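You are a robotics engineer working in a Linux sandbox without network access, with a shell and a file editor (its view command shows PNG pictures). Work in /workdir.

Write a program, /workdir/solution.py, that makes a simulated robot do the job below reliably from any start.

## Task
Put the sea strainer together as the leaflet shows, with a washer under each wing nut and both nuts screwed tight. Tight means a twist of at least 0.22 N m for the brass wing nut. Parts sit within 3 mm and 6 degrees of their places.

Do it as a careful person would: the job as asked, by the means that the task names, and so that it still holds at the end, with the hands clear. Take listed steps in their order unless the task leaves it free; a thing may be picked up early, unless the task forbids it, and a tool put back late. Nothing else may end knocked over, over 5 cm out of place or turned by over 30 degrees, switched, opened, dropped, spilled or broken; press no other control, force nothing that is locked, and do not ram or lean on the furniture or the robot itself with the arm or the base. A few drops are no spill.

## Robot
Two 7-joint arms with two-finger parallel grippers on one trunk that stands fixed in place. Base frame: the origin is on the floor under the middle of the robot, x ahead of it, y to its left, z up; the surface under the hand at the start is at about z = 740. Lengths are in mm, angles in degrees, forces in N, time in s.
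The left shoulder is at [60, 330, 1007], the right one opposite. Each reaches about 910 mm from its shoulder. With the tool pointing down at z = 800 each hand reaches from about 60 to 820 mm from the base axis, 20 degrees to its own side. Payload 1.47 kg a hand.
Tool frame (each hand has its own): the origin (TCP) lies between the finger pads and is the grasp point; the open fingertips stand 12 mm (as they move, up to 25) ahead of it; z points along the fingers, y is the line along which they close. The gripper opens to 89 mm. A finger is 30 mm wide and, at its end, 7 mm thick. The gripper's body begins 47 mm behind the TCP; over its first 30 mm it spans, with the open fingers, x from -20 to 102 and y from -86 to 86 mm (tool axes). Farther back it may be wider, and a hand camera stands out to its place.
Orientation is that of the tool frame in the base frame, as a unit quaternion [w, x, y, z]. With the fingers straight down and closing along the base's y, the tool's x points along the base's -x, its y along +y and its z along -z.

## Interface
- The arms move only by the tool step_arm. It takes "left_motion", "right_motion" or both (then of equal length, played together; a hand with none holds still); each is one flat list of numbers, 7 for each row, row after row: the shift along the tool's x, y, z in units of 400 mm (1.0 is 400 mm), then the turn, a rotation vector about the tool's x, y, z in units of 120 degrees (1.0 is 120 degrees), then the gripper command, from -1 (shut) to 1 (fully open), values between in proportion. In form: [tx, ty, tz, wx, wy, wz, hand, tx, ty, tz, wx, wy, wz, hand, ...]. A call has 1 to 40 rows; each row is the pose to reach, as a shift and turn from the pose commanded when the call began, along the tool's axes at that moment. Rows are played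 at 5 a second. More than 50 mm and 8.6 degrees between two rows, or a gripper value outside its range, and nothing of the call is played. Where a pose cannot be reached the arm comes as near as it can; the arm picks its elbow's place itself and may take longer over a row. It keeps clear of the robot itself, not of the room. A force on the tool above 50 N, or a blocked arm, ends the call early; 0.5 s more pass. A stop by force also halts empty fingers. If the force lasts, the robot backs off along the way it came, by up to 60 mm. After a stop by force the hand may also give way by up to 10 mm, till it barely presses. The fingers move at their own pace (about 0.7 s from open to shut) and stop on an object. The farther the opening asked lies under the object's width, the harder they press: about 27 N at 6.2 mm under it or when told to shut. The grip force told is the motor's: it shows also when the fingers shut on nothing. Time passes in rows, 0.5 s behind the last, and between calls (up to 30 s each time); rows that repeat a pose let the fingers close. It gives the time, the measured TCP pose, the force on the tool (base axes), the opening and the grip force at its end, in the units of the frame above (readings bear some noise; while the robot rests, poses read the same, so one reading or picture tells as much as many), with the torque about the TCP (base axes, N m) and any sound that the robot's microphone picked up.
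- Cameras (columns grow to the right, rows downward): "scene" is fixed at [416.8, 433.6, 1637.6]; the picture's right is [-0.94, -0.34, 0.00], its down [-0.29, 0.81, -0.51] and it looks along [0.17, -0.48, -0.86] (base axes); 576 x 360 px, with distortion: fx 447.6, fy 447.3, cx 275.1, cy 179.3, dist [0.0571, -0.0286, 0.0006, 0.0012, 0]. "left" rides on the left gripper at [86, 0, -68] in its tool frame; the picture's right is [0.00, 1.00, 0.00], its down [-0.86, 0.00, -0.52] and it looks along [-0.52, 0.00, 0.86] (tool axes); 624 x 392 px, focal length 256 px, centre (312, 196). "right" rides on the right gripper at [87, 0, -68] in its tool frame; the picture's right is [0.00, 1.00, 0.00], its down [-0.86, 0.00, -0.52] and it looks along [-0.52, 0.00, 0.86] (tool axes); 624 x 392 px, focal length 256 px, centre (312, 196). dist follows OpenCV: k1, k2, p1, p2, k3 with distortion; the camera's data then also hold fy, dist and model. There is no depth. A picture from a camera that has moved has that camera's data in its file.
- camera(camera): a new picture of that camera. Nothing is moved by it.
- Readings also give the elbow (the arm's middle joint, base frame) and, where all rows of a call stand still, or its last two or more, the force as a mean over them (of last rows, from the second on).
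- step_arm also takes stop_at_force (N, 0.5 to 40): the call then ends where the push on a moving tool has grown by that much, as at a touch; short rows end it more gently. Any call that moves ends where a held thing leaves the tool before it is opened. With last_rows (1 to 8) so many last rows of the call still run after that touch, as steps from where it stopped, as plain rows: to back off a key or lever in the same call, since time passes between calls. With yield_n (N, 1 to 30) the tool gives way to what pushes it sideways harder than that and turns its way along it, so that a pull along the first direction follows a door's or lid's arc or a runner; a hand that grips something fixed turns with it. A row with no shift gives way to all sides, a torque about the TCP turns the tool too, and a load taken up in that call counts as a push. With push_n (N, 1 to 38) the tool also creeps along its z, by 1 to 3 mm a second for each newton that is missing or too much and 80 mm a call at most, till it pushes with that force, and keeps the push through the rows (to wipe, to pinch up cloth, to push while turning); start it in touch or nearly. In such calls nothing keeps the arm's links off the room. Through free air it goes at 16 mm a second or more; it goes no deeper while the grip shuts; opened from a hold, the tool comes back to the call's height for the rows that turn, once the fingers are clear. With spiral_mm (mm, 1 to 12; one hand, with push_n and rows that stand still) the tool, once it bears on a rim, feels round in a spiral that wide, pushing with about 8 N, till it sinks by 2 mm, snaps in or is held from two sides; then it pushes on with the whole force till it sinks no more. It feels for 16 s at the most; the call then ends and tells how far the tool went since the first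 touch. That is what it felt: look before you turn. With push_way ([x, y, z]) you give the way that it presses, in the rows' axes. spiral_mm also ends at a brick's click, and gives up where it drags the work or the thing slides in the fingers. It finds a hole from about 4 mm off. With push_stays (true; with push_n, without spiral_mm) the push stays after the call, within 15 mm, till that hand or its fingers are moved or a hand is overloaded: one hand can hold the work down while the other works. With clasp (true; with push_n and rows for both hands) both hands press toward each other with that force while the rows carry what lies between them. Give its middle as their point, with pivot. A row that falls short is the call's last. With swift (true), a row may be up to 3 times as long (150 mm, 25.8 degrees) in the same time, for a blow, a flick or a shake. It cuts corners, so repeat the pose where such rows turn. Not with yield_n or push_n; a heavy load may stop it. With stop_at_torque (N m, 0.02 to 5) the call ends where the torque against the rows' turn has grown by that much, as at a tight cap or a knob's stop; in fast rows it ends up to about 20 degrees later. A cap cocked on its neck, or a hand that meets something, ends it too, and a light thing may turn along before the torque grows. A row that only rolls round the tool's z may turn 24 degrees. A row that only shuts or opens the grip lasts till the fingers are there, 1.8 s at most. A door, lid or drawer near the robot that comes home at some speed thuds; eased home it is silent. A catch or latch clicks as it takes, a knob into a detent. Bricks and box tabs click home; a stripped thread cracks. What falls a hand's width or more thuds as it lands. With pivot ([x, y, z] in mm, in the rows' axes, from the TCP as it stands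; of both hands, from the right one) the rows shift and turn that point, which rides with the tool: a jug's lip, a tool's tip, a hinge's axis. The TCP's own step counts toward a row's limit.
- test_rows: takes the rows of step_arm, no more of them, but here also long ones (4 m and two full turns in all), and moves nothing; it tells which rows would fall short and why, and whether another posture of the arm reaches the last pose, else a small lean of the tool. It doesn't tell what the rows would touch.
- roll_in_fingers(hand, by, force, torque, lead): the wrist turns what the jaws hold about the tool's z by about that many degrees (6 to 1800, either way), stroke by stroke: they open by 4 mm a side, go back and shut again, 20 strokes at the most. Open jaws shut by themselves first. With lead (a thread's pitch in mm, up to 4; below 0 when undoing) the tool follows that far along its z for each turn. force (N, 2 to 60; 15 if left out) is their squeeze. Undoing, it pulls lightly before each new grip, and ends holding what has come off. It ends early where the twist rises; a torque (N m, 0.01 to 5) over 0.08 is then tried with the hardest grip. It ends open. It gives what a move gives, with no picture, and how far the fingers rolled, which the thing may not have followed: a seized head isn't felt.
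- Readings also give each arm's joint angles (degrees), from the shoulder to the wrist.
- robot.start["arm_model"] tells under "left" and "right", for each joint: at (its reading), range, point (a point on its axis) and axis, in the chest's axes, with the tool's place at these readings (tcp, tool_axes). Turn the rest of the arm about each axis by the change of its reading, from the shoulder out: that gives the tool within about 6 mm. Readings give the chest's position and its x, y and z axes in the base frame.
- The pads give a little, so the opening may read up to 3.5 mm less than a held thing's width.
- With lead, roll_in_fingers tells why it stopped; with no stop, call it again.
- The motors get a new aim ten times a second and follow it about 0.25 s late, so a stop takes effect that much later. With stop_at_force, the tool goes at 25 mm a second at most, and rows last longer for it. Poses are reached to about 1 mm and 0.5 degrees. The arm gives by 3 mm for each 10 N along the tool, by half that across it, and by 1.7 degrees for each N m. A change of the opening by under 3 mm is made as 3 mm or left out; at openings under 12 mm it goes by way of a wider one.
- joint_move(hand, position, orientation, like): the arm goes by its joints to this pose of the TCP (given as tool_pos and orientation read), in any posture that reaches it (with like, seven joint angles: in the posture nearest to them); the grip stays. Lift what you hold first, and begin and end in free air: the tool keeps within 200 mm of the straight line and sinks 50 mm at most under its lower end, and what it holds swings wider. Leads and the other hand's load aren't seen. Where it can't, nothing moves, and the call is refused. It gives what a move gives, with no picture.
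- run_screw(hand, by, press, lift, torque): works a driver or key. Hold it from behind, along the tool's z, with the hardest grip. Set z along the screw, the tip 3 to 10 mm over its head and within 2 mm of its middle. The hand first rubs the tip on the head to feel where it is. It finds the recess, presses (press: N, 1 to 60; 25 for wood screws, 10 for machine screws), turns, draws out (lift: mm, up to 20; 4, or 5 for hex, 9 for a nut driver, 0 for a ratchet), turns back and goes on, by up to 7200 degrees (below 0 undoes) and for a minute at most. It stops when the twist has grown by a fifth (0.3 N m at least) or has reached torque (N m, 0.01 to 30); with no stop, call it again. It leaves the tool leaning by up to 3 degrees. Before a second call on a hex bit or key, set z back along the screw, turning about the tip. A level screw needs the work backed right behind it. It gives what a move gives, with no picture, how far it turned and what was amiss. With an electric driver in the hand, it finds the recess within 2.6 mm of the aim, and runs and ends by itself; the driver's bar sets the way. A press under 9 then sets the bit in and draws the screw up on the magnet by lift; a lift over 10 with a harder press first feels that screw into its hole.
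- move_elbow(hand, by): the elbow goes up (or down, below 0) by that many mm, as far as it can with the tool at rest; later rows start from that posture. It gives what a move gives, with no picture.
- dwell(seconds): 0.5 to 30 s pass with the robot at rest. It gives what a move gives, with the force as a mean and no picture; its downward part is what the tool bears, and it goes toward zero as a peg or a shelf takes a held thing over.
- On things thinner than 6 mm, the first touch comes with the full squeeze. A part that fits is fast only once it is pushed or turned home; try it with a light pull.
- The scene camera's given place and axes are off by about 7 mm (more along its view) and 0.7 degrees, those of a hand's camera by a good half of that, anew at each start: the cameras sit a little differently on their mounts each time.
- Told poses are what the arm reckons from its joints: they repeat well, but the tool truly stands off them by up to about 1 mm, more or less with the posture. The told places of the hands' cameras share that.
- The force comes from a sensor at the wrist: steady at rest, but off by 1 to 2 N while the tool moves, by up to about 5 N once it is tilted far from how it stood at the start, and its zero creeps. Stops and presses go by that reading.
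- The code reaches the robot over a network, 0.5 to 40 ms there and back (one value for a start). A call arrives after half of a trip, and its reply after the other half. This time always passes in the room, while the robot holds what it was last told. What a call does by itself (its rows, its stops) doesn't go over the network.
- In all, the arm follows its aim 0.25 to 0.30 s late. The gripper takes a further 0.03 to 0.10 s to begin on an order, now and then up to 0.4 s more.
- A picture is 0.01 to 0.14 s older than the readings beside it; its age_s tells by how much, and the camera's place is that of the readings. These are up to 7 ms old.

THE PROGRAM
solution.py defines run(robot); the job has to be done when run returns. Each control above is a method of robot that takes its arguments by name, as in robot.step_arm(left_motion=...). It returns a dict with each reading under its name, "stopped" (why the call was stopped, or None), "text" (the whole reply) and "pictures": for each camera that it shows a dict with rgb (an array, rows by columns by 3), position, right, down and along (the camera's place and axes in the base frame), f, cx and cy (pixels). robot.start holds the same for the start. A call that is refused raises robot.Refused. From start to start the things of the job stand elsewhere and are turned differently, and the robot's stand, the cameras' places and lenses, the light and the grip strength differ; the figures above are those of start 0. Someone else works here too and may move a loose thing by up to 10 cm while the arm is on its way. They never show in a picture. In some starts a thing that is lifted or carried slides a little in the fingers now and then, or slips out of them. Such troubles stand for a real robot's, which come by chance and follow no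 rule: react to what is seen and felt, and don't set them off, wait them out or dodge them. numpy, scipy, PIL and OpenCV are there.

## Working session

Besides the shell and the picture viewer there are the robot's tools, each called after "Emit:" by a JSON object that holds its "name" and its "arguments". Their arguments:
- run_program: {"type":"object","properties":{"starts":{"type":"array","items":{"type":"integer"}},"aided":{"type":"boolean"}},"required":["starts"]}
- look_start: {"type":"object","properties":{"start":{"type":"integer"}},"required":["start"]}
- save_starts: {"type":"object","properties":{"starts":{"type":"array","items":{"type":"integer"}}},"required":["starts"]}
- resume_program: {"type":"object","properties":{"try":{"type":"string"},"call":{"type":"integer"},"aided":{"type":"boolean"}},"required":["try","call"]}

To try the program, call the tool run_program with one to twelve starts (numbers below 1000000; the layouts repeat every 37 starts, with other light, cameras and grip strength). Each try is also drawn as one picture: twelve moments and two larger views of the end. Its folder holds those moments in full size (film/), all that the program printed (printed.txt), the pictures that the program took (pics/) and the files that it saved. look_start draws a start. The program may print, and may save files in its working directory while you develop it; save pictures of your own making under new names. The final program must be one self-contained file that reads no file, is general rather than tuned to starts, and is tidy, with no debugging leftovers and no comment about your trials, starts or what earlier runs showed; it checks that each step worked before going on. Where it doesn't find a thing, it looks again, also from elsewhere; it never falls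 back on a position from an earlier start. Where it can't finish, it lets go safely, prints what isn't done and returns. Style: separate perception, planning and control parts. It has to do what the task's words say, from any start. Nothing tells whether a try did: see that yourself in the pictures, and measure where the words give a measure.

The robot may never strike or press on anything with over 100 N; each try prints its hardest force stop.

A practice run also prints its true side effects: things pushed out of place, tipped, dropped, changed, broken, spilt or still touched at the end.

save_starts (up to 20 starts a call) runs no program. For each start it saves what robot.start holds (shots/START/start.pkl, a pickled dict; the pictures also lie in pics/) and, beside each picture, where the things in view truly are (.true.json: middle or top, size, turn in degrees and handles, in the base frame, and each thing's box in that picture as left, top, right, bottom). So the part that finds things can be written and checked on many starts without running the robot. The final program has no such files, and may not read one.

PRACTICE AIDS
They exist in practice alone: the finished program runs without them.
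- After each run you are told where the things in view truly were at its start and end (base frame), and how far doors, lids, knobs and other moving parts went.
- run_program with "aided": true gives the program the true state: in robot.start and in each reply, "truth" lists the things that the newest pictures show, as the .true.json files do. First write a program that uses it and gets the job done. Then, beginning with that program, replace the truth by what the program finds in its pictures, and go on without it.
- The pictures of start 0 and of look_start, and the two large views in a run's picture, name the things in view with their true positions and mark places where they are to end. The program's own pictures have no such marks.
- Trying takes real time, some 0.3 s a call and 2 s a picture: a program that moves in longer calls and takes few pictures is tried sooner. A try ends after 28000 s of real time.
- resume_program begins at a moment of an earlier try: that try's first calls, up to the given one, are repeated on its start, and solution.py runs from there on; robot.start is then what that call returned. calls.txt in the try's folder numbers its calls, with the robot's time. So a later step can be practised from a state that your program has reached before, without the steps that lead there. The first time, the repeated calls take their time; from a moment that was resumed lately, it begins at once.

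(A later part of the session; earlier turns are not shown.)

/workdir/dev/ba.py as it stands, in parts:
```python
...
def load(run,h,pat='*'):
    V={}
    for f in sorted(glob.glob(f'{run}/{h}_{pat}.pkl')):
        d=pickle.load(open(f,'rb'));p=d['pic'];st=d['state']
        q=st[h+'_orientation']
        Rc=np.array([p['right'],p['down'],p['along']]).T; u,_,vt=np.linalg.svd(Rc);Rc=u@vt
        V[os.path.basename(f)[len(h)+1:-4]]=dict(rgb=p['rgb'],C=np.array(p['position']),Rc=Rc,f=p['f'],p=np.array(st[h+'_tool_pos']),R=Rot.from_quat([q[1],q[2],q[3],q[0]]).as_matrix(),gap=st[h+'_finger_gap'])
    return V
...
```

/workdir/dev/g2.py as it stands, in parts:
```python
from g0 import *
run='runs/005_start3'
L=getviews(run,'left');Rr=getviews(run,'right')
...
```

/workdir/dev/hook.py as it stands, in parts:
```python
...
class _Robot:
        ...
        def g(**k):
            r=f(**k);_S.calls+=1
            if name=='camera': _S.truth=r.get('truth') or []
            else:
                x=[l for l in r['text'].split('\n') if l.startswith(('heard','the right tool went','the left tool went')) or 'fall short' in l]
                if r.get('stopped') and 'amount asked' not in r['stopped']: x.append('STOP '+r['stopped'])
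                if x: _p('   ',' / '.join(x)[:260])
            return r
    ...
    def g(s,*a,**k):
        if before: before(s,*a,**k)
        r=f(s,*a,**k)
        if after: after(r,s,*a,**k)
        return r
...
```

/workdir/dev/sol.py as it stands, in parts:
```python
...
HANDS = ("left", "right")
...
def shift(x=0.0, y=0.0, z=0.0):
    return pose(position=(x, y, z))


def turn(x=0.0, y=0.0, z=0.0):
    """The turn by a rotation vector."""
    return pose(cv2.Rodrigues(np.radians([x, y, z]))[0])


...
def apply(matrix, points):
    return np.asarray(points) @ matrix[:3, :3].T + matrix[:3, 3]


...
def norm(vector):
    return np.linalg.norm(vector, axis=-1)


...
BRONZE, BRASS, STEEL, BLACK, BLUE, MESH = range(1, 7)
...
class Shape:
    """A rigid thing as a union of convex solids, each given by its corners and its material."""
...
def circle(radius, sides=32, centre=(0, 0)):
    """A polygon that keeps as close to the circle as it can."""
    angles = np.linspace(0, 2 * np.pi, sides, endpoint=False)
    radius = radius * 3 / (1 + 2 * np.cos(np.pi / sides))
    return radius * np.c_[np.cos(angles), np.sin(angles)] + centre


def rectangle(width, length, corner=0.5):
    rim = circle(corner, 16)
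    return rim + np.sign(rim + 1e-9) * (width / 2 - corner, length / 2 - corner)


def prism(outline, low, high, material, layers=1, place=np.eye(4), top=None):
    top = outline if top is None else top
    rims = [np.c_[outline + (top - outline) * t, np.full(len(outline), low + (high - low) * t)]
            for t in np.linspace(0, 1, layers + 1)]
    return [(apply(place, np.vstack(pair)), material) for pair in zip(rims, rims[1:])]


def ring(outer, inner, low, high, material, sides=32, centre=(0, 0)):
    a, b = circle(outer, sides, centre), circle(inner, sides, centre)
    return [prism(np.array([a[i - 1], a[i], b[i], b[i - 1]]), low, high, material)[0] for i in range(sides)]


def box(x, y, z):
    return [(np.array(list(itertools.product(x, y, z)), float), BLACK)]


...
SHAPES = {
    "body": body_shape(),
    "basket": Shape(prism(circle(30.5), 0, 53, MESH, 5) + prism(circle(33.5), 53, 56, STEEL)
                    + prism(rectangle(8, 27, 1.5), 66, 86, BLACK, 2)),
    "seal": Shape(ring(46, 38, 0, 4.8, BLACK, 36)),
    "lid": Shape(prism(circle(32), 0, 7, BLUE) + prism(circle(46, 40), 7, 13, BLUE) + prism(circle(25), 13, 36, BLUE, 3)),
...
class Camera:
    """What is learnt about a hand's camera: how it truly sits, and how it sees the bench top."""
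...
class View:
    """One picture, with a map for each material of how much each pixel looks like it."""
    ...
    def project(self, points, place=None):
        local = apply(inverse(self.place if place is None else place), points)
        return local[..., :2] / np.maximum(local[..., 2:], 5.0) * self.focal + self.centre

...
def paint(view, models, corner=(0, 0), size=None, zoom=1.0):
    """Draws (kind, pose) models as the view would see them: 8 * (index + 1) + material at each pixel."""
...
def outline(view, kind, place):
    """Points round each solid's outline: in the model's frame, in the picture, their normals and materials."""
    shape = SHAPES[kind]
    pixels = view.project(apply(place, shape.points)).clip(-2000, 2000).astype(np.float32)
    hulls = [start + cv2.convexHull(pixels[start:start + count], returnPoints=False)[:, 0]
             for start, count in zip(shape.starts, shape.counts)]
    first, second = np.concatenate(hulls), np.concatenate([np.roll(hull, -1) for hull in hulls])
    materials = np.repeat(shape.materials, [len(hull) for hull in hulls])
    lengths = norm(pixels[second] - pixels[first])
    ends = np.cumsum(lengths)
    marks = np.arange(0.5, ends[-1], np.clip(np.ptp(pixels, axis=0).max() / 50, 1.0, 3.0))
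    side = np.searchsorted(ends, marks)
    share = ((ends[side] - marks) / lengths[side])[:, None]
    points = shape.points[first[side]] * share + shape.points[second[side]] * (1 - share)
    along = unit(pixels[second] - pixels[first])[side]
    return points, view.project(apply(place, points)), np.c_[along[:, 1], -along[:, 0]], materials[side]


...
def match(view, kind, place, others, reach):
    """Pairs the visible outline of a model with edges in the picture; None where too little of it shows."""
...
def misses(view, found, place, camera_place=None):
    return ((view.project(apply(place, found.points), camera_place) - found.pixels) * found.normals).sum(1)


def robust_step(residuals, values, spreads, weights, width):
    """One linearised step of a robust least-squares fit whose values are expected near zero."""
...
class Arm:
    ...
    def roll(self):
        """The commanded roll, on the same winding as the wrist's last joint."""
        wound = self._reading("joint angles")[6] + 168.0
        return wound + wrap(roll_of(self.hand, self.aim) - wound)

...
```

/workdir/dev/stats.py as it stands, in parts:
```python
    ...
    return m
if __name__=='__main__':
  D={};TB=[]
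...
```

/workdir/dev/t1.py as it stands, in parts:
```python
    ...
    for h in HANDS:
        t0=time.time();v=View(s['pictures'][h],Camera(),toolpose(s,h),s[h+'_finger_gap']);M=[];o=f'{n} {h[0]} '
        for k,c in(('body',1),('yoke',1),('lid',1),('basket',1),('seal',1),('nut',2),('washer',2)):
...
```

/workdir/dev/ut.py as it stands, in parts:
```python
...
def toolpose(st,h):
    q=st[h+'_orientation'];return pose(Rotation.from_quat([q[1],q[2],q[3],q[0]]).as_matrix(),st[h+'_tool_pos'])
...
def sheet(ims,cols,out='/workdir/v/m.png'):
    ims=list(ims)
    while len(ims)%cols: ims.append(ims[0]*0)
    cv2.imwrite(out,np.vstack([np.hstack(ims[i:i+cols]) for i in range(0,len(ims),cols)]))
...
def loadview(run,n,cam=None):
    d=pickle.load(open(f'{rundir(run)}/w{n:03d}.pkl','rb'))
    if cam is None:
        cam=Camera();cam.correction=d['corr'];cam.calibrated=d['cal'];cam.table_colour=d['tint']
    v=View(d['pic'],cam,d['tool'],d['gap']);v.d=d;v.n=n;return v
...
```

View /workdir/v/m.png

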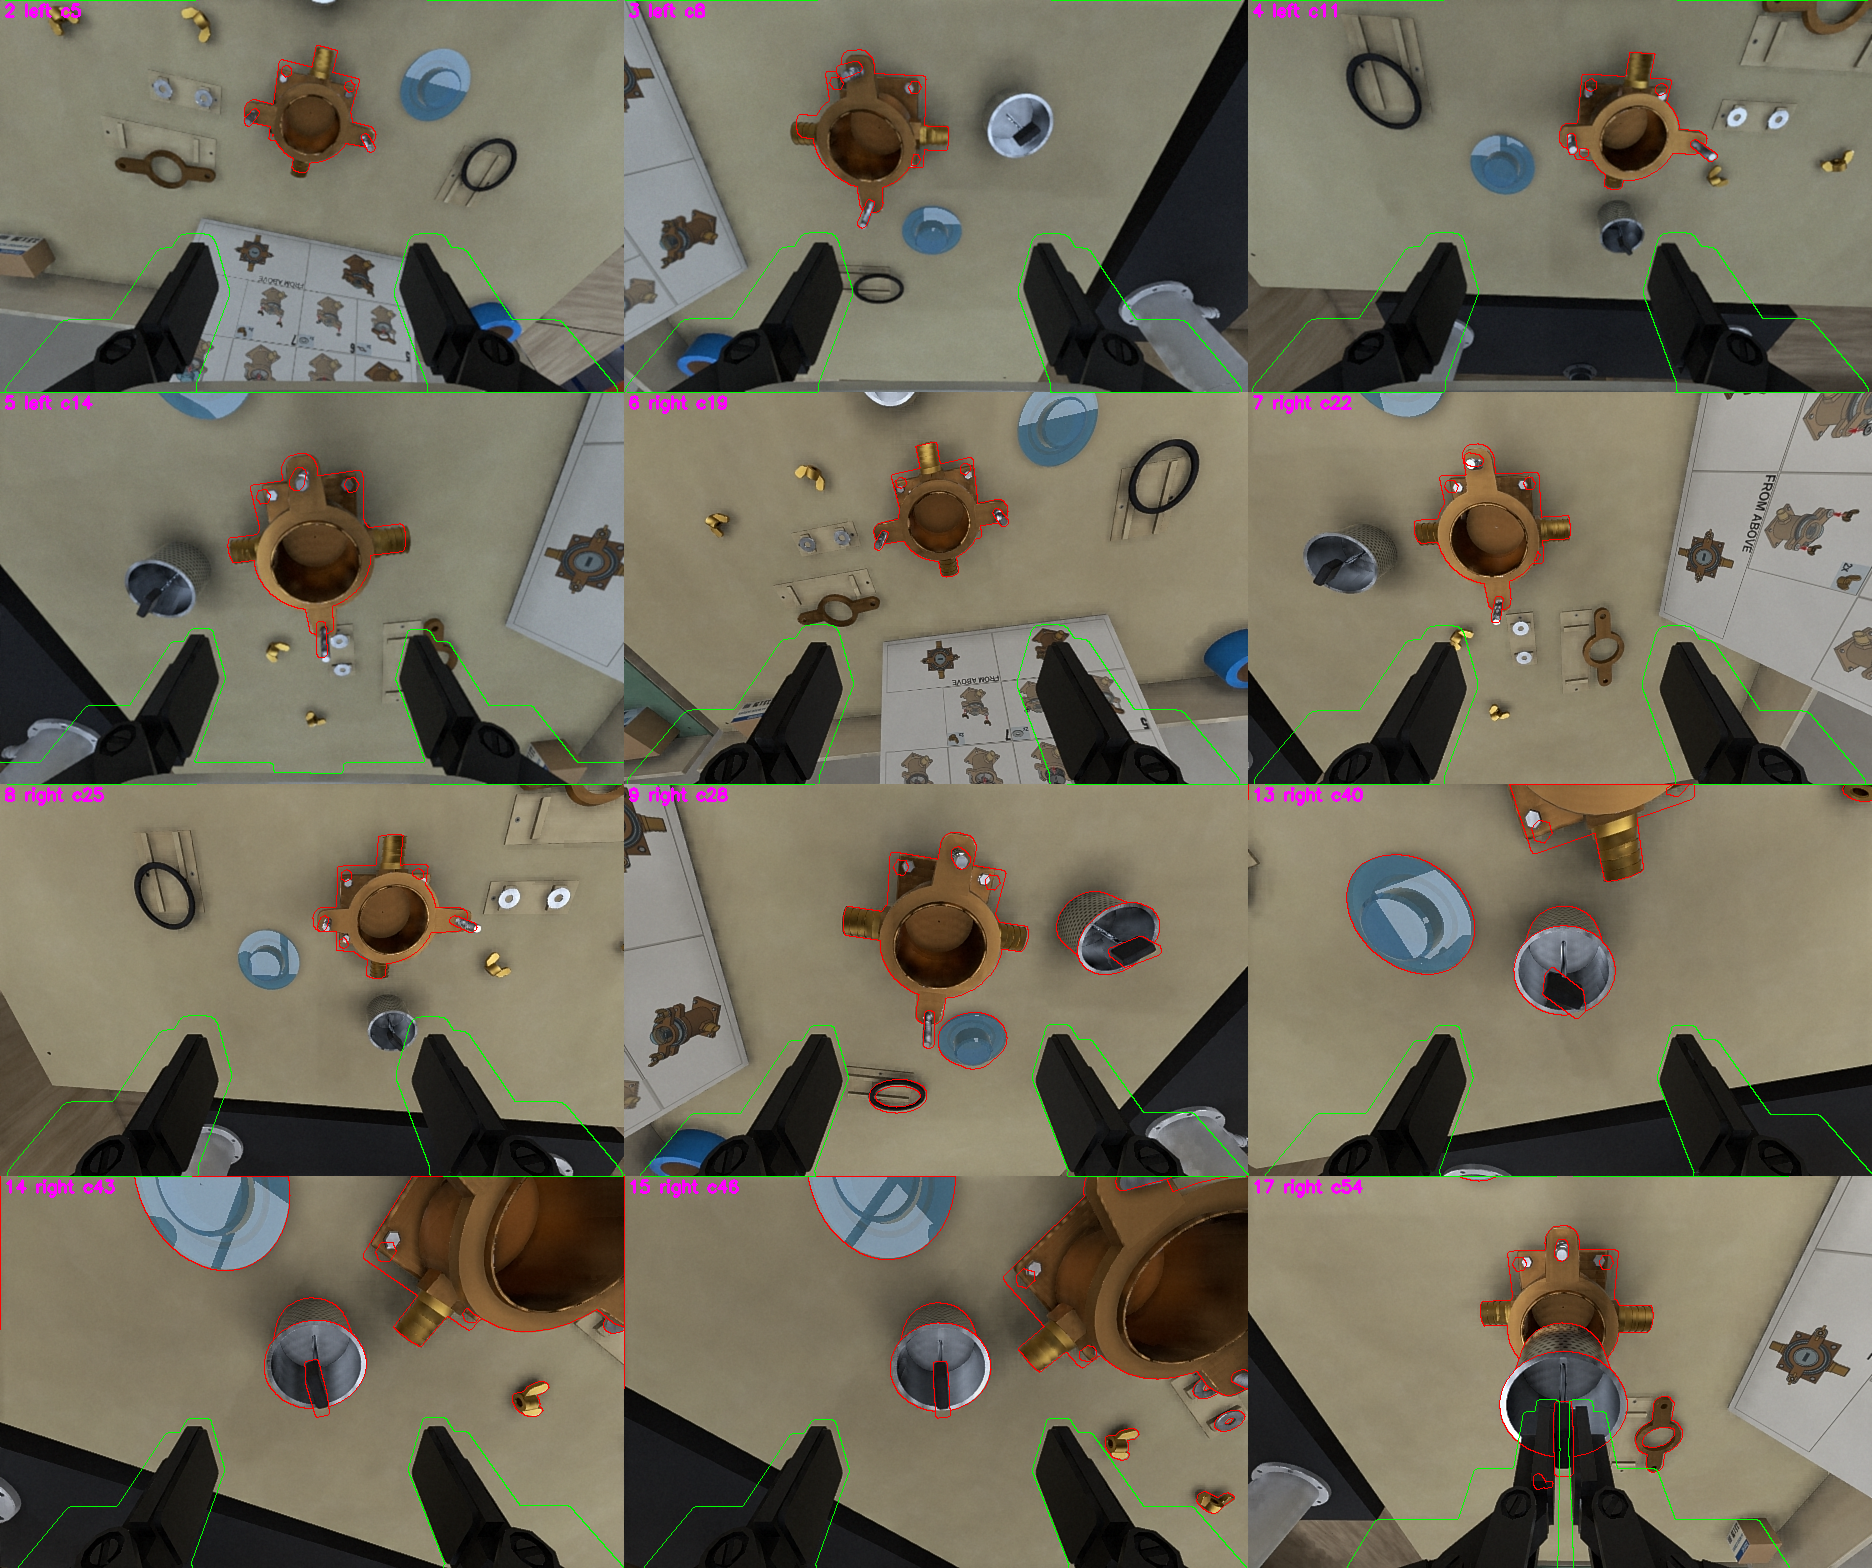

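```bash
cd /workdir; cat > dev/dims.py <<'E'
from ut import *
import sol,inspect
src=inspect.getsource(sol.outline).replace('    along = unit','    sol.LAST=(first[side],second[side],share,points)\n    along = unit');sol.sol=sol;exec(src,sol.__dict__)
HE={'left':[0.55,0.63,-3.16,0.51,-0.27,-0.02],'right':[1.92,2.84,-2.7,0.31,-0.25,0.33]}
def old(run,name,h):
    d=pickle.load(open(f'/workdir/runs/{run}/{name}.pkl','rb'));c=Camera();c.correction=shift(*HE[h][:3])@turn(*HE[h][3:]);c.calibrated=True;c.table_colour=TINT.get(h)
    v=View(d['pic'],c,toolpose(d['state'],h),d['state'][h+'_finger_gap']);TINT.setdefault(h,c.table_colour);v.truth=d['truth'];return v
TINT={}
def dims(kind,build,par,groups,spreads,others=[],ks=(6,4,3,2,2,2),pv=.4):
    names=list(par);x0=np.array([par[k] for k in names],float);n=len(names);nv=sum(len(g[0]) for g in groups)
    z=np.zeros(n+6*len(groups)+3*nv);sp=np.r_[np.full(n,3.),np.tile(spreads,len(groups)),np.full(3*nv,pv)]
    mk=lambda z:build(**dict(zip(names,x0+z[:n])))
    def poses(z):
        o=[];j=n+6*len(groups)
        for gi,(vs,P) in enumerate(groups):
            a=z[n+6*gi:][:6]
            for v in vs: o.append((v,shift(*a[:3]+z[j:j+3])@P@turn(*a[3:])));j+=3
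        return o
    for k in ks:
        sol.SHAPES[kind]=mk(z);O=[]
        for v,P in poses(z):
            m=match(v,kind,P,others,k);a,b,s,pts=sol.LAST
            if m is None: O.append(None);continue
            i=np.array([norm(pts-p).argmin() for p in m.points]);O.append((m,a[i],b[i],s[i]))
        def res(z):
            V=mk(z).points
            return np.concatenate([misses(v,o[0]._replace(points=V[o[1]]*o[3]+V[o[2]]*(1-o[3])),P) for (v,P),o in zip(poses(z),O) if o])
        z=robust_step(res,z,sp,np.concatenate([o[0].weights for o in O if o]),k/3)
    print({k:round(float(v),1) for k,v in zip(names,x0+z[:n])},'support',np.array([o[0].support*100 for o in O if o]).round())
    print([ (P[:3,3]+z[n+6*g:][:3],z[n+6*g+3:][:3]) for g,(_,P) in enumerate(groups)])
    sol.SHAPES[kind]=mk(z);return poses(z)
def crop(v,kind,P,size=460):
    px=v.project(apply(P,SHAPES[kind].points));c=(px.min(0)+px.max(0))/2;hs=np.ptp(px,axis=0).max()/2+8;sc=size/2/hs
    im=cv2.warpAffine(v.rgb[...,::-1].astype(np.uint8),np.array([[sc,0,size/2-c[0]*sc],[0,sc,size/2-c[1]*sc]]),(size,size),flags=cv2.INTER_CUBIC);im=(255*(im/255.)**.75).astype(np.uint8)
    lab=paint(v,[(kind,P)],c-hs,np.array([size,size]),sc);e=(lab!=np.roll(lab,1,0))|(lab!=np.roll(lab,1,1));e&=(np.indices(e.shape).sum(0)//3)%2==0;im[e]=(0,0,255);return im
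if __name__=='__main__':
    R='005_start3'
    def body(pw,ph,br,fr,f1,lw,ll,lr,l0,l1,sy,sr,sh,bz,bz2,bl,brr,hr,hl,bx,bor,boh):
        S=prism(rectangle(pw,pw,3),0,ph,BRONZE)+prism(circle(br),6,67,BRONZE,6)+ring(fr,35,70,f1,BRONZE)+ring(37,35,80,84,BRONZE,24)
        for side,height in((1,bz),(-1,bz2)):
            o=shift(z=height)@turn(y=90*side)
            S+=prism(circle(brr,16),hl,bl,BRONZE,place=o)+prism(circle(hr,6),36,hl,BRONZE,place=o)+prism(rectangle(lw,44,lr)+(0,side*(ll-22)),l0,l1,BRONZE)+prism(circle(sr,12,(0,side*sy)),79,sh,STEEL,10)
            for x in(-bx,bx): S+=prism(circle(bor,6,(x,side*bx)),ph,boh,STEEL)
        return Shape(S)
    G=[([old(R,f'{h}_{n}',h) for n in [f'body{i}' for i in range(0,11)]+[f'side{i}' for i in range(4)]],shift(570.2,10.1,740)) for h in HANDS]
    P=dims('body',body,dict(pw=101,ph=6,br=40,fr=48,f1=80,lw=24,ll=80,lr=10,l0=70,l1=79,sy=68,sr=4,sh=117.5,bz=49.5,bz2=29.5,bl=82,brr=12,hr=16.4,hl=51,bx=41,bor=5,boh=10),G,(2,2,.5,.1,.1,1),ks=(4,3,2,2))
    ims=[crop(v,'body',p) for v,p in P[5::7]]
    def bask(r0,r1,h,rr,rh,tw,tt,t0,t1): return Shape(prism(circle(r0),0,h-rh,MESH,5,top=circle(r1))+prism(circle(rr),h-rh,h,STEEL)+prism(rectangle(tt,tw,1.5),t0,t1,BLACK,2))
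    G=[([old(R,f'left_{k}','left') for k in ['basket0','basket1','basket2','basket3','lid0','lid2','lid3','seal2']],shift(360,34,740)@turn(z=40)),([loadview('019',n) for n in(13,14,15)],shift(443,63,740)@turn(z=-134-90))]
    P=dims('basket',bask,dict(r0=30.5,r1=30.5,h=56,rr=33.5,rh=3,tw=26,tt=8,t0=66,t1=86),G,(2,2,.5,.1,.1,5))
    ims+=[crop(v,'basket',p) for v,p in P[:3]+P[8:9]];sheet(ims,4)
E
python dev/dims.py
```

```text
{'pw': 101.2, 'ph': 2.5, 'br': 39.6, 'fr': 47.8, 'f1': 78.9, 'lw': 24.7, 'll': 79.9, 'lr': 10.4, 'l0': 69.8, 'l1': 78.7, 'sy': 67.9, 'sr': 3.8, 'sh': 116.9, 'bz': 49.2, 'bz2': 29.1, 'bl': 82.1, 'brr': 11.6, 'hr': 16.3, 'hl': 50.8, 'bx': 41.8, 'bor': 4.2, 'boh': 8.0} support [77. 77. 76. 77. 79. 77. 78. 77. 76. 77. 77. 76. 71. 89. 77. 74. 75. 70. 76. 76. 73. 76. 77. 74. 80. 74. 74. 66. 90. 76.]
[(array([570.3,   9.5, 740.1]), array([-0.1,  0.1, -0.1])), (array([569.9,  10.7, 741. ]), array([ 0. , -0. ,  0.1]))]
{'r0': 29.1, 'r1': 27.4, 'h': 56.1, 'rr': 33.1, 'rh': -0.0, 'tw': 23.3, 'tt': 7.5, 't0': 67.6, 't1': 84.8} support [86. 85. 85. 86. 21. 13. 11.  0. 79. 77. 82.]
[(array([360.2,  33.3, 739.3]), array([0. , 0. , 0.5])), (array([442.8,  63.4, 740.4]), array([-0. ,  0. ,  1.2]))]
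```

View /workdir/v/m.png

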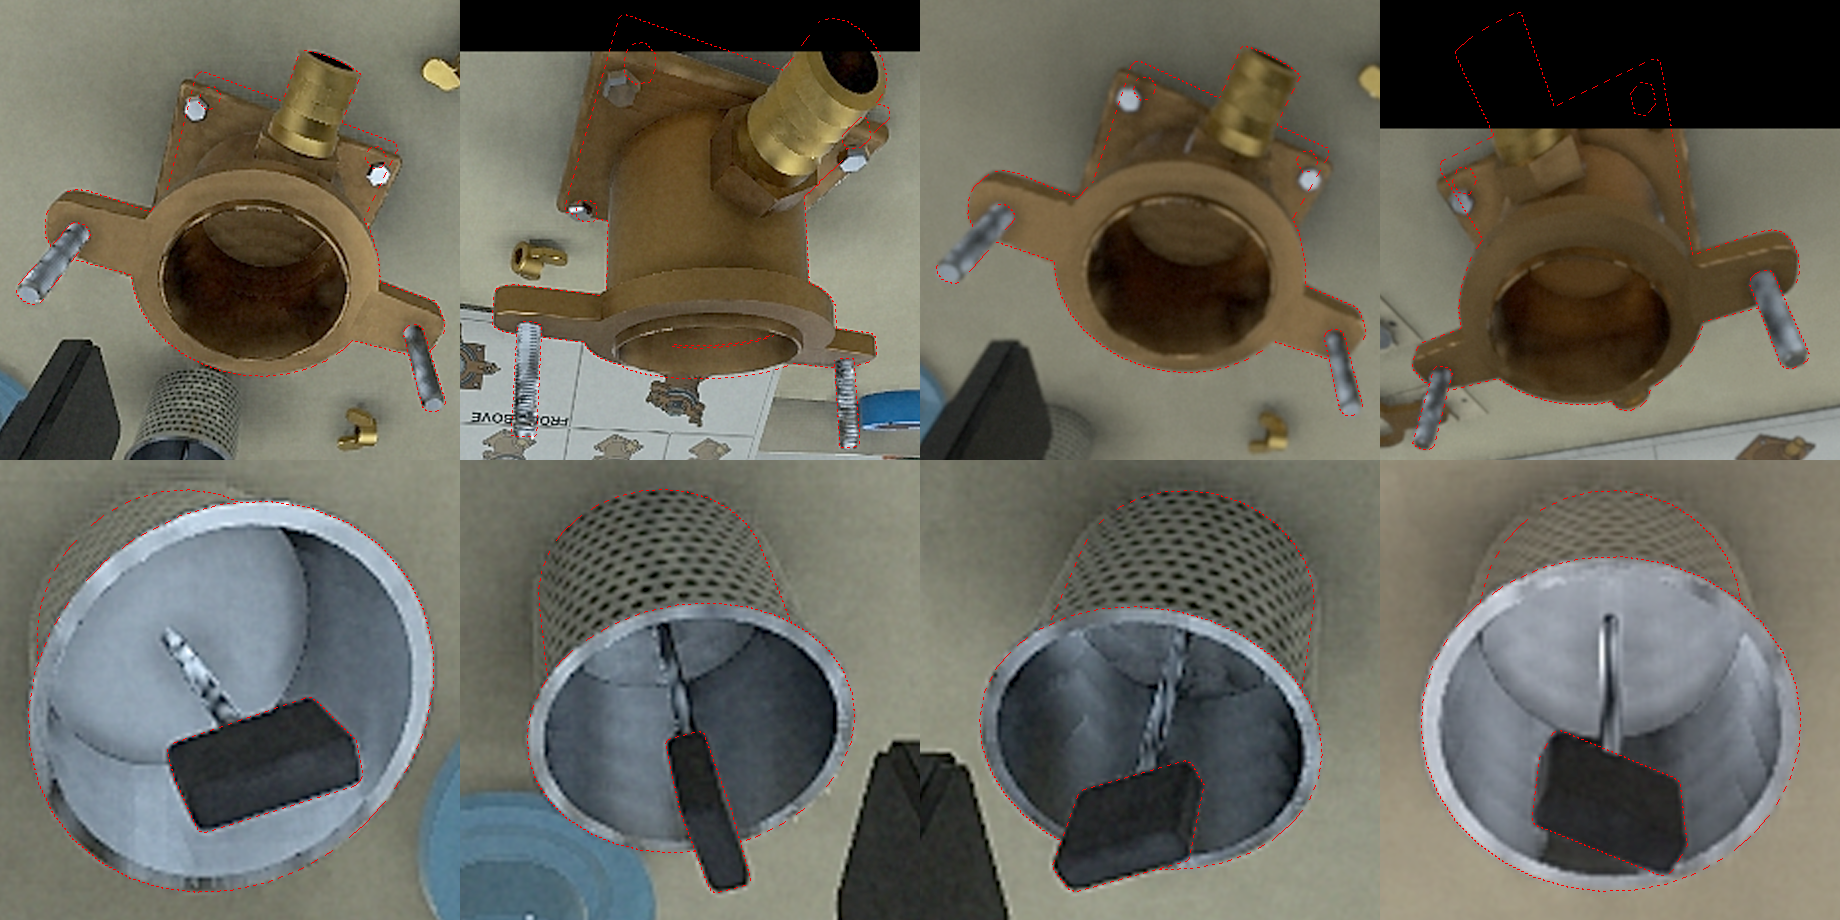

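```bash
cd /workdir; cat > dev/dims2.py <<'E'
from dims import *
R='005_start3'
def body(pw,pl,pc,ph,br,fr,f1,lw,ll,lr,l0,l1,sy,sr,sh,bz,bz2,bl,brr,hr,hl,bx,by,bor,boh):
    S=prism(rectangle(pw,pl,pc),0,ph,BRONZE)+prism(circle(br),6,67,BRONZE,6)+ring(fr,35,70,f1,BRONZE)+ring(37,35,80,84,BRONZE,24)+prism(circle(39),67,70,BRONZE)
    for side,height in((1,bz),(-1,bz2)):
        o=shift(z=height)@turn(y=90*side)
        S+=prism(circle(brr,16),hl,bl,BRONZE,place=o)+prism(circle(hr,6),36,hl,BRONZE,place=o)+prism(rectangle(lw,44,lr)+(0,side*(ll-22)),l0,l1,BRONZE)+prism(circle(sr,12,(0,side*sy)),79,sh,STEEL,10)
        for x in(-bx,bx): S+=prism(circle(bor,6,(x,side*by)),ph,boh,STEEL)
    return Shape(S)
G=[([old(R,f'{h}_{n}',h) for n in [f'body{i}' for i in range(0,11)]+[f'side{i}' for i in range(4)]],shift(570.2,10.1,740)) for h in HANDS]
P=dims('body',body,dict(pw=90,pl=110,pc=4,ph=6,br=40,fr=48,f1=80,lw=24,ll=80,lr=10,l0=70,l1=79,sy=68,sr=4,sh=117.5,bz=49.5,bz2=29.5,bl=82,brr=12,hr=16.4,hl=51,bx=35,by=45,bor=5,boh=10),G,(2,2,.3,.1,.1,1),ks=(5,4,3,2,2))
ims=[crop(v,'body',p) for v,p in P[5:13:7]]
L=lambda *n:[old(R,'left_'+k,'left') for k in n];Rr=lambda *n:[old(R,'right_'+k,'right') for k in n]
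def lid(rs,ro,z0,z1,rd,rt,h): return Shape(prism(circle(rs),0,z0,BLUE)+prism(circle(ro,40),z0,z1,BLUE)+prism(circle(rd),z1,h,BLUE,3,top=circle(rt)))
P=dims('lid',lid,dict(rs=32,ro=46,z0=7,z1=13,rd=25,rt=25,h=36),[(L('lid0','lid1','lid2','lid3','seal1','seal3','basket0','basket2'),shift(359,149,740))],(2,2,.3,.1,.1,.01));ims+=[crop(P[5][0],'lid',P[5][1])]
P=dims('seal',lambda ro,ri,h:Shape(ring(ro,ri,0,h,BLACK,36)),dict(ro=46,ri=38,h=4.8),[(L('seal0','seal1','seal2','seal3'),shift(511,219,740))],(2,2,.3,.1,.1,.01));ims+=[crop(P[1][0],'seal',P[1][1])]
def yoke(ro,ri,h,w,hr):
    S=ring(ro,ri,0,h,BRONZE)
    for side in(1,-1):
        S+=ring(w,hr,0,h,BRONZE,16,(0,side*68))
        for x,y in(((-w,w),(29,63)),((-w,-5),(60,68)),((5,w),(60,68))): S.append((box(x,np.array(y)*side,(0,h))[0][0],BRONZE))
    return Shape(S)
P=dims('yoke',yoke,dict(ro=35,ri=28,h=8,w=12,hr=4.8),[(Rr('yoke0','yoke1','yoke2','wash2'),shift(657,-225,748)@turn(z=-7))],(2,2,1,.5,.5,2));ims+=[crop(P[1][0],'yoke',P[1][1])]
P=dims('washer',lambda ro,ri,h:Shape(ring(ro,ri,0,h,STEEL,18)),dict(ro=12,ri=4.75,h=2),[(Rr('yoke0','yoke1','wash0','wash2'),shift(585,-198,748)),(Rr('yoke1','wash0','wash2'),shift(585,-142,748))],(2,2,1,.1,.1,.01),ks=(3,3,2,2));ims+=[crop(P[2][0],'washer',P[2][1])]
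W=[(7,2),(15.5,6),(18.7,14),(19.3,17.8),(17.8,20.5),(14,22),(10,19.7),(6.7,10)]
def nut(r0,r1,h,t,**w):
    Wg=np.array([[w[f'x{i}'],w[f'z{i}']] for i in range(8)]);S=[]
    a,b,c=circle(r0,14),circle(r1,14),circle(3.8,14)
    for i in range(14): S+=prism(np.array([a[i-1],a[i],c[i],c[i-1]]),0,h,BRASS,top=np.array([b[i-1],b[i],c[i],c[i-1]]))
    for side in(1,-1): S+=prism(Wg*(side,1),-t/2,t/2,BRASS,place=turn(x=90))
    return Shape(S)
P=dims('nut',nut,dict(r0=9,r1=9,h=11,t=4,**{f'x{i}':w[0] for i,w in enumerate(W)},**{f'z{i}':w[1] for i,w in enumerate(W)}),[(Rr('nut0','nut1','nut2','nut3'),shift(429,-101,749)@turn(z=-169)@turn(x=90)@shift(z=-11))],(1,1,.3,2,2,2));ims+=[crop(P[i][0],'nut',P[i][1]) for i in(0,1)]
sheet(ims,4)
E
python dev/dims2.py
```

```text
{'pw': 90.7, 'pl': 110.9, 'pc': 2.3, 'ph': 5.9, 'br': 39.7, 'fr': 47.9, 'f1': 78.8, 'lw': 24.7, 'll': 79.9, 'lr': 10.5, 'l0': 69.6, 'l1': 78.6, 'sy': 67.9, 'sr': 3.9, 'sh': 116.7, 'bz': 49.0, 'bz2': 28.9, 'bl': 82.2, 'brr': 11.6, 'hr': 16.3, 'hl': 50.9, 'bx': 36.0, 'by': 46.1, 'bor': 4.5, 'boh': 12.1} support [89. 89. 90. 91. 93. 92. 91. 90. 90. 90. 91. 91. 85. 91. 91. 88. 88. 83. 91. 91. 88. 87. 91. 89. 91. 91. 91. 82. 90. 88.]
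[(array([570.4,   9.6, 740.1]), array([-0.1,  0.1, -0.1])), (array([569.9,  10.7, 741. ]), array([0. , 0. , 0.1]))]
{'rs': 32.0, 'ro': 45.7, 'z0': 6.8, 'z1': 12.9, 'rd': 25.0, 'rt': 22.4, 'h': 34.3} support [ 95.  96. 100.  99.  99.  99.  98.  98.]
[(array([359.1, 148.7, 740. ]), array([-0.,  0., -0.]))]
{'ro': 45.7, 'ri': 37.7, 'h': 2.8} support [99. 99. 99. 99.]
[(array([511. , 218.8, 740.1]), array([-0.,  0., -0.]))]
{'ro': 35.0, 'ri': 25.9, 'h': 7.9, 'w': 12.0, 'hr': 4.8} support [97. 90. 94. 96.]
[(array([ 657.8, -224.1,  748.5]), array([ 0. , -0.1, -0.4]))]
{'ro': 11.8, 'ri': 4.7, 'h': 0.6} support [98. 96. 88. 95. 96. 93. 96.]
[(array([ 585.3, -197.8,  750.1]), array([ 0., -0., -0.])), (array([ 585.1, -141.7,  750. ]), array([-0., -0., -0.]))]
{'r0': 8.8, 'r1': 8.8, 'h': 11.4, 't': 4.9, 'x0': 7.2, 'x1': 15.7, 'x2': 18.3, 'x3': 19.1, 'x4': 18.1, 'x5': 14.1, 'x6': 11.0, 'x7': 7.0, 'z0': 1.6, 'z1': 6.1, 'z2': 14.3, 'z3': 17.3, 'z4': 20.3, 'z5': 21.6, 'z6': 20.5, 'z7': 9.9} support [93. 94. 96. 87.]
[(array([ 431.6, -111.4,  749.4]), array([-0.3, -0.1,  0.3]))]
```

View /workdir/v/m.png

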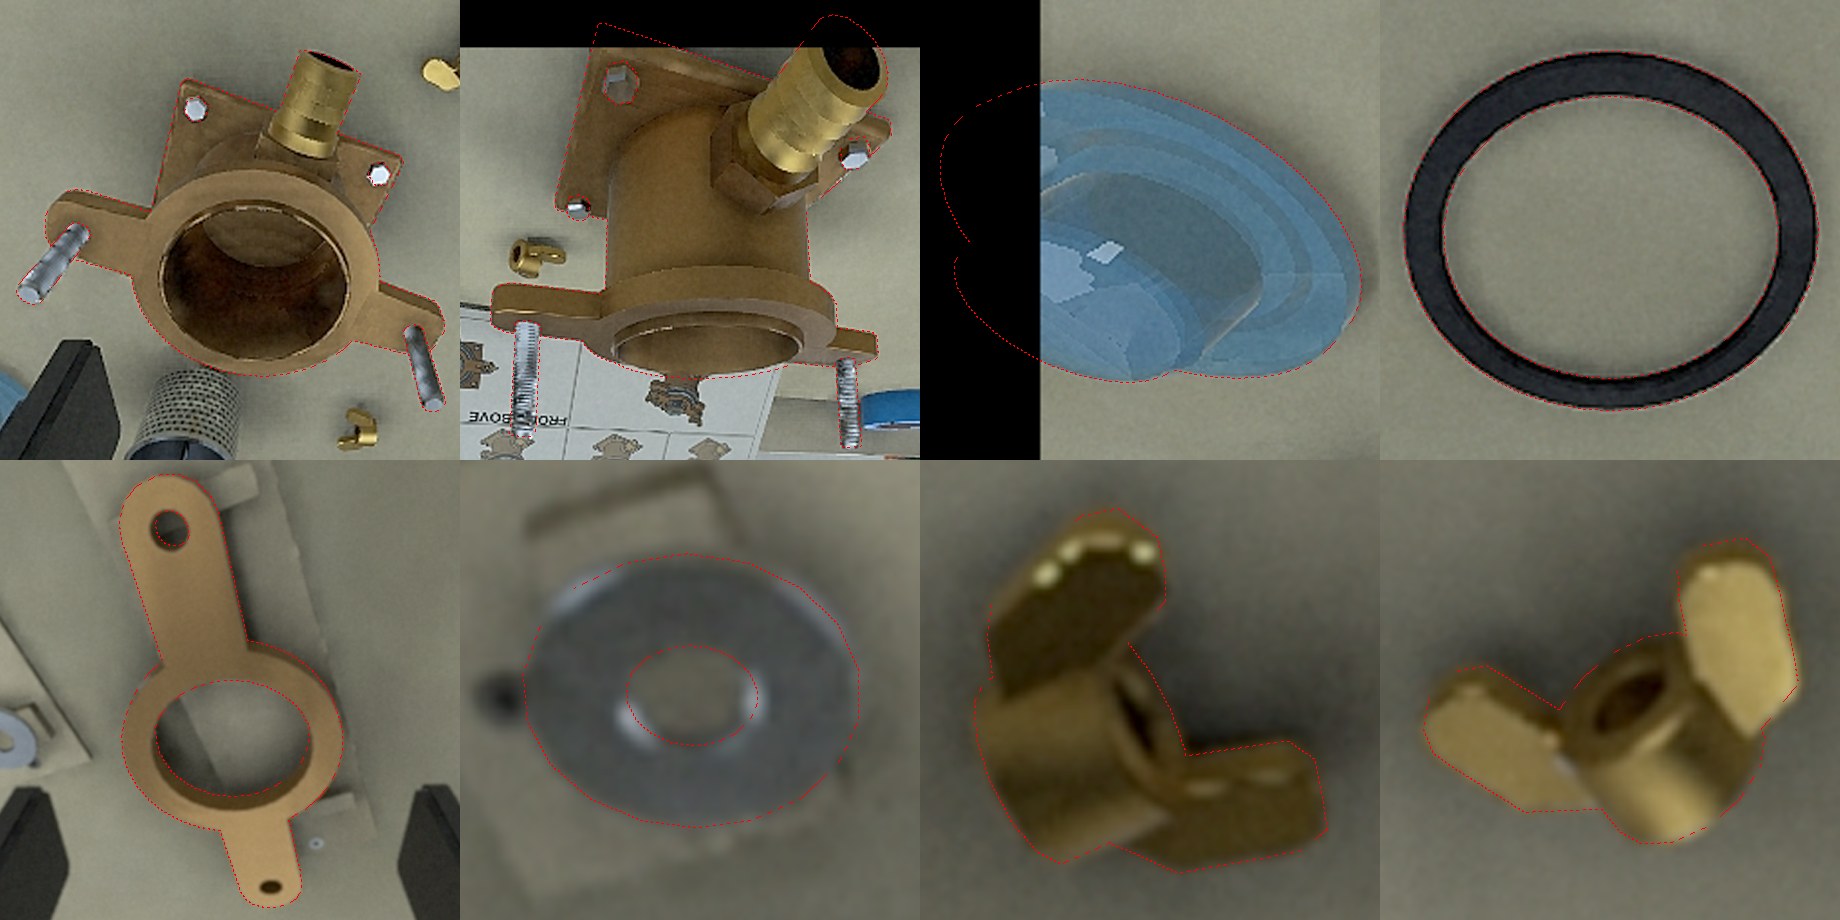

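```bash
cd /workdir; ls; wc -l src/*.py; cat src/p0_base.py
```

```text
build.py
crop.py
dev
mont.py
pics
runs
shots
solution.py
src
start0
v
  199 src/p0_base.py
  376 src/p1_see.py
  224 src/p2_world.py
  352 src/p3_plan.py
  153 src/p4_ctl.py
  478 src/p5_job.py
 1782 total
"""Assemble the sea strainer: basket, seal, lid, yoke, two washers and two wing nuts.

Perception fits models of the parts to the pictures, planning picks a hand, a grip and a free way,
control plays the moves, and the job runs the leaflet's steps and checks each of them.
Lengths are in mm, angles in degrees; a pose is a 4 x 4 matrix in the base frame.
"""
import itertools
from collections import namedtuple

import cv2
import numpy as np
from scipy.spatial.transform import Rotation

# ======================================================================================
# Geometry
# ======================================================================================

HANDS = ("left", "right")
TABLE_Z = 740.0
UP = np.array([0.0, 0.0, 1.0])


def pose(rotation=np.eye(3), position=(0, 0, 0)):
    matrix = np.eye(4)
    matrix[:3, :3], matrix[:3, 3] = rotation, position
    return matrix


def shift(x=0.0, y=0.0, z=0.0):
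    return pose(position=(x, y, z))


def turn(x=0.0, y=0.0, z=0.0):
    """The turn by a rotation vector."""
    return pose(cv2.Rodrigues(np.radians([x, y, z]))[0])


def turn_about(point, vector):
    return shift(*point) @ turn(*vector) @ shift(*-np.asarray(point))


def inverse(matrix):
    return pose(matrix[:3, :3].T, -matrix[:3, :3].T @ matrix[:3, 3])


def apply(matrix, points):
    return np.asarray(points) @ matrix[:3, :3].T + matrix[:3, 3]


def rotation_vector(matrix):
    return Rotation.from_matrix(matrix[:3, :3]).as_rotvec(degrees=True)


def norm(vector):
    return np.linalg.norm(vector, axis=-1)


def unit(vector):
    return vector / (norm(vector)[..., None] + 1e-12)


def bearing(vector):
    return float(np.degrees(np.arctan2(vector[1], vector[0])))


def tilt(matrix):
    """The angle between a pose's z axis and the upright."""
    return float(np.degrees(np.arccos(np.clip(matrix[2, 2], -1, 1))))


def wrap(angle, period=360.0):
    return (angle + period / 2) % period - period / 2


def swing(source, target):
    """The rotation vector of the shortest turn from one direction to another."""
    axis = np.cross(source, target)
    return unit(axis) * np.degrees(np.arctan2(norm(axis), np.dot(source, target)))


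def ramp(value, low, high):
    return np.clip((value - low) / (high - low), 0, 1)


# ======================================================================================
# Models of the parts and of the gripper
# ======================================================================================

BRONZE, BRASS, STEEL, BLACK, BLUE, MESH = range(1, 7)

STUD_Y, STUD_TOP, LIP_TOP = 68.0, 117.5, 84.0
THREAD_PITCH = 1.25


class Shape:
    """A rigid thing as a union of convex solids, each given by its corners and its material."""

    def __init__(self, solids):
        self.points = np.vstack([corners for corners, _ in solids])
        self.materials = np.array([material for _, material in solids])
        self.counts = np.array([len(corners) for corners, _ in solids])
        self.starts = np.cumsum(self.counts) - self.counts
        self.middle = (self.points.min(0) + self.points.max(0)) / 2
        self.radius = norm(self.points - self.middle).max()


def circle(radius, sides=32, centre=(0, 0)):
    """A polygon that keeps as close to the circle as it can."""
    angles = np.linspace(0, 2 * np.pi, sides, endpoint=False)
    radius = radius * 3 / (1 + 2 * np.cos(np.pi / sides))
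    return radius * np.c_[np.cos(angles), np.sin(angles)] + centre


def rectangle(width, length, corner=0.5):
    rim = circle(corner, 16)
    return rim + np.sign(rim + 1e-9) * (width / 2 - corner, length / 2 - corner)


def prism(outline, low, high, material, layers=1, place=np.eye(4), top=None):
    top = outline if top is None else top
    rims = [np.c_[outline + (top - outline) * t, np.full(len(outline), low + (high - low) * t)]
            for t in np.linspace(0, 1, layers + 1)]
    return [(apply(place, np.vstack(pair)), material) for pair in zip(rims, rims[1:])]


def ring(outer, inner, low, high, material, sides=32, centre=(0, 0)):
    a, b = circle(outer, sides, centre), circle(inner, sides, centre)
    return [prism(np.array([a[i - 1], a[i], b[i], b[i - 1]]), low, high, material)[0] for i in range(sides)]


def box(x, y, z):
    return [(np.array(list(itertools.product(x, y, z)), float), BLACK)]


def body_shape():
    solids = prism(rectangle(110, 110, 3), 0, 6, BRONZE) + prism(circle(40), 6, 67, BRONZE, 6)
    solids += ring(48, 35, 70, 80, BRONZE) + ring(37, 35, 80, LIP_TOP, BRONZE, 24)
    for side, height in ((1, 49.5), (-1, 29.5)):
        outlet = shift(z=height) @ turn(y=90 * side)
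        solids += prism(circle(12, 16), 51, 82, BRONZE, place=outlet)
        solids += prism(circle(16.4, 6), 36, 51, BRONZE, place=outlet)
        solids += prism(rectangle(24, 44, 10) + (0, side * 58), 70, 79, BRONZE)
        solids += prism(circle(4, 12, (0, side * STUD_Y)), 79, STUD_TOP, STEEL, 10)
        for x in (-44, 44):
            solids += prism(circle(6, 6, (x, side * 44)), 6, 10, STEEL)
    return Shape(solids)


def yoke_shape():
    solids = ring(35, 28, 0, 8, BRONZE)
    for side in (1, -1):
        solids += ring(12, 4.8, 0, 8, BRONZE, 16, (0, side * STUD_Y))
        for x, y in (((-12, 12), (29, 63.2)), ((-12, -4.8), (60, STUD_Y)), ((4.8, 12), (60, STUD_Y))):
            solids.append((box(x, np.array(y) * side, (0, 8))[0][0], BRONZE))
    return Shape(solids)


def nut_shape():
    wing = np.array([(7, 2), (15.5, 6), (18.7, 14), (19.3, 17.8), (17.8, 20.5), (14, 22), (10, 19.7), (6.7, 10)])
    solids = ring(9, 3.8, 0, 11, BRASS, 14)
    for side in (1, -1):
        solids += prism(wing * (side, 1), -2, 2, BRASS, place=turn(x=90))
    return Shape(solids)


SHAPES = {
    "body": body_shape(),
    "basket": Shape(prism(circle(30.5), 0, 53, MESH, 5) + prism(circle(33.5), 53, 56, STEEL)
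                    + prism(rectangle(8, 27, 1.5), 66, 86, BLACK, 2)),
    "seal": Shape(ring(46, 38, 0, 4.8, BLACK, 36)),
    "lid": Shape(prism(circle(32), 0, 7, BLUE) + prism(circle(46, 40), 7, 13, BLUE) + prism(circle(25), 13, 36, BLUE, 3)),
    "yoke": yoke_shape(),
    "washer": Shape(ring(12, 4.75, 0, 2, STEEL, 18)),
    "nut": nut_shape(),
}

# The height of each part's foot over the body's foot, once it is in its place.
SEAT_HEIGHT = {"basket": 14.0, "seal": 80.0, "lid": 77.0, "yoke": 91.0, "washer": 99.0, "nut": 101.0}


def tip_reach(gap):
    """How far the fingertips stand ahead of the TCP at an opening."""
    return -29.7 + 55 * np.sqrt(1 - ((gap / 2 - 9) / 55) ** 2)


def finger_boxes(gap):
    """Boxes (x, y and z ranges in the tool frame) round the two fingers and their links."""
    tip, half, boxes = tip_reach(gap), gap / 2, []
    for side in (1, -1):
        boxes.append(((-15, 15), (side * half, side * (half + 7)), (tip - 8, tip)))
        boxes.append(((-15, 15), (side * half, side * (half + 12)), (tip - 38, tip - 8)))
        boxes.append(((-17, 17), (side * half, side * (half + 24)), (tip - 54, tip - 38)))
        boxes.append(((-17, 17), (side * min(half, 10), side * (half + 46)), (-80, tip - 54)))
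    return boxes


PALM_BOXES = [((-24, 24), (-50, 50), (-75, -47)), ((-38, 38), (-50, 50), (-170, -75)),
              ((70, 107), (-18, 18), (-97, -58)), ((36, 80), (-10, 10), (-125, -85)),
              ((-57, -33), (-18, 18), (-117, -74))]
```

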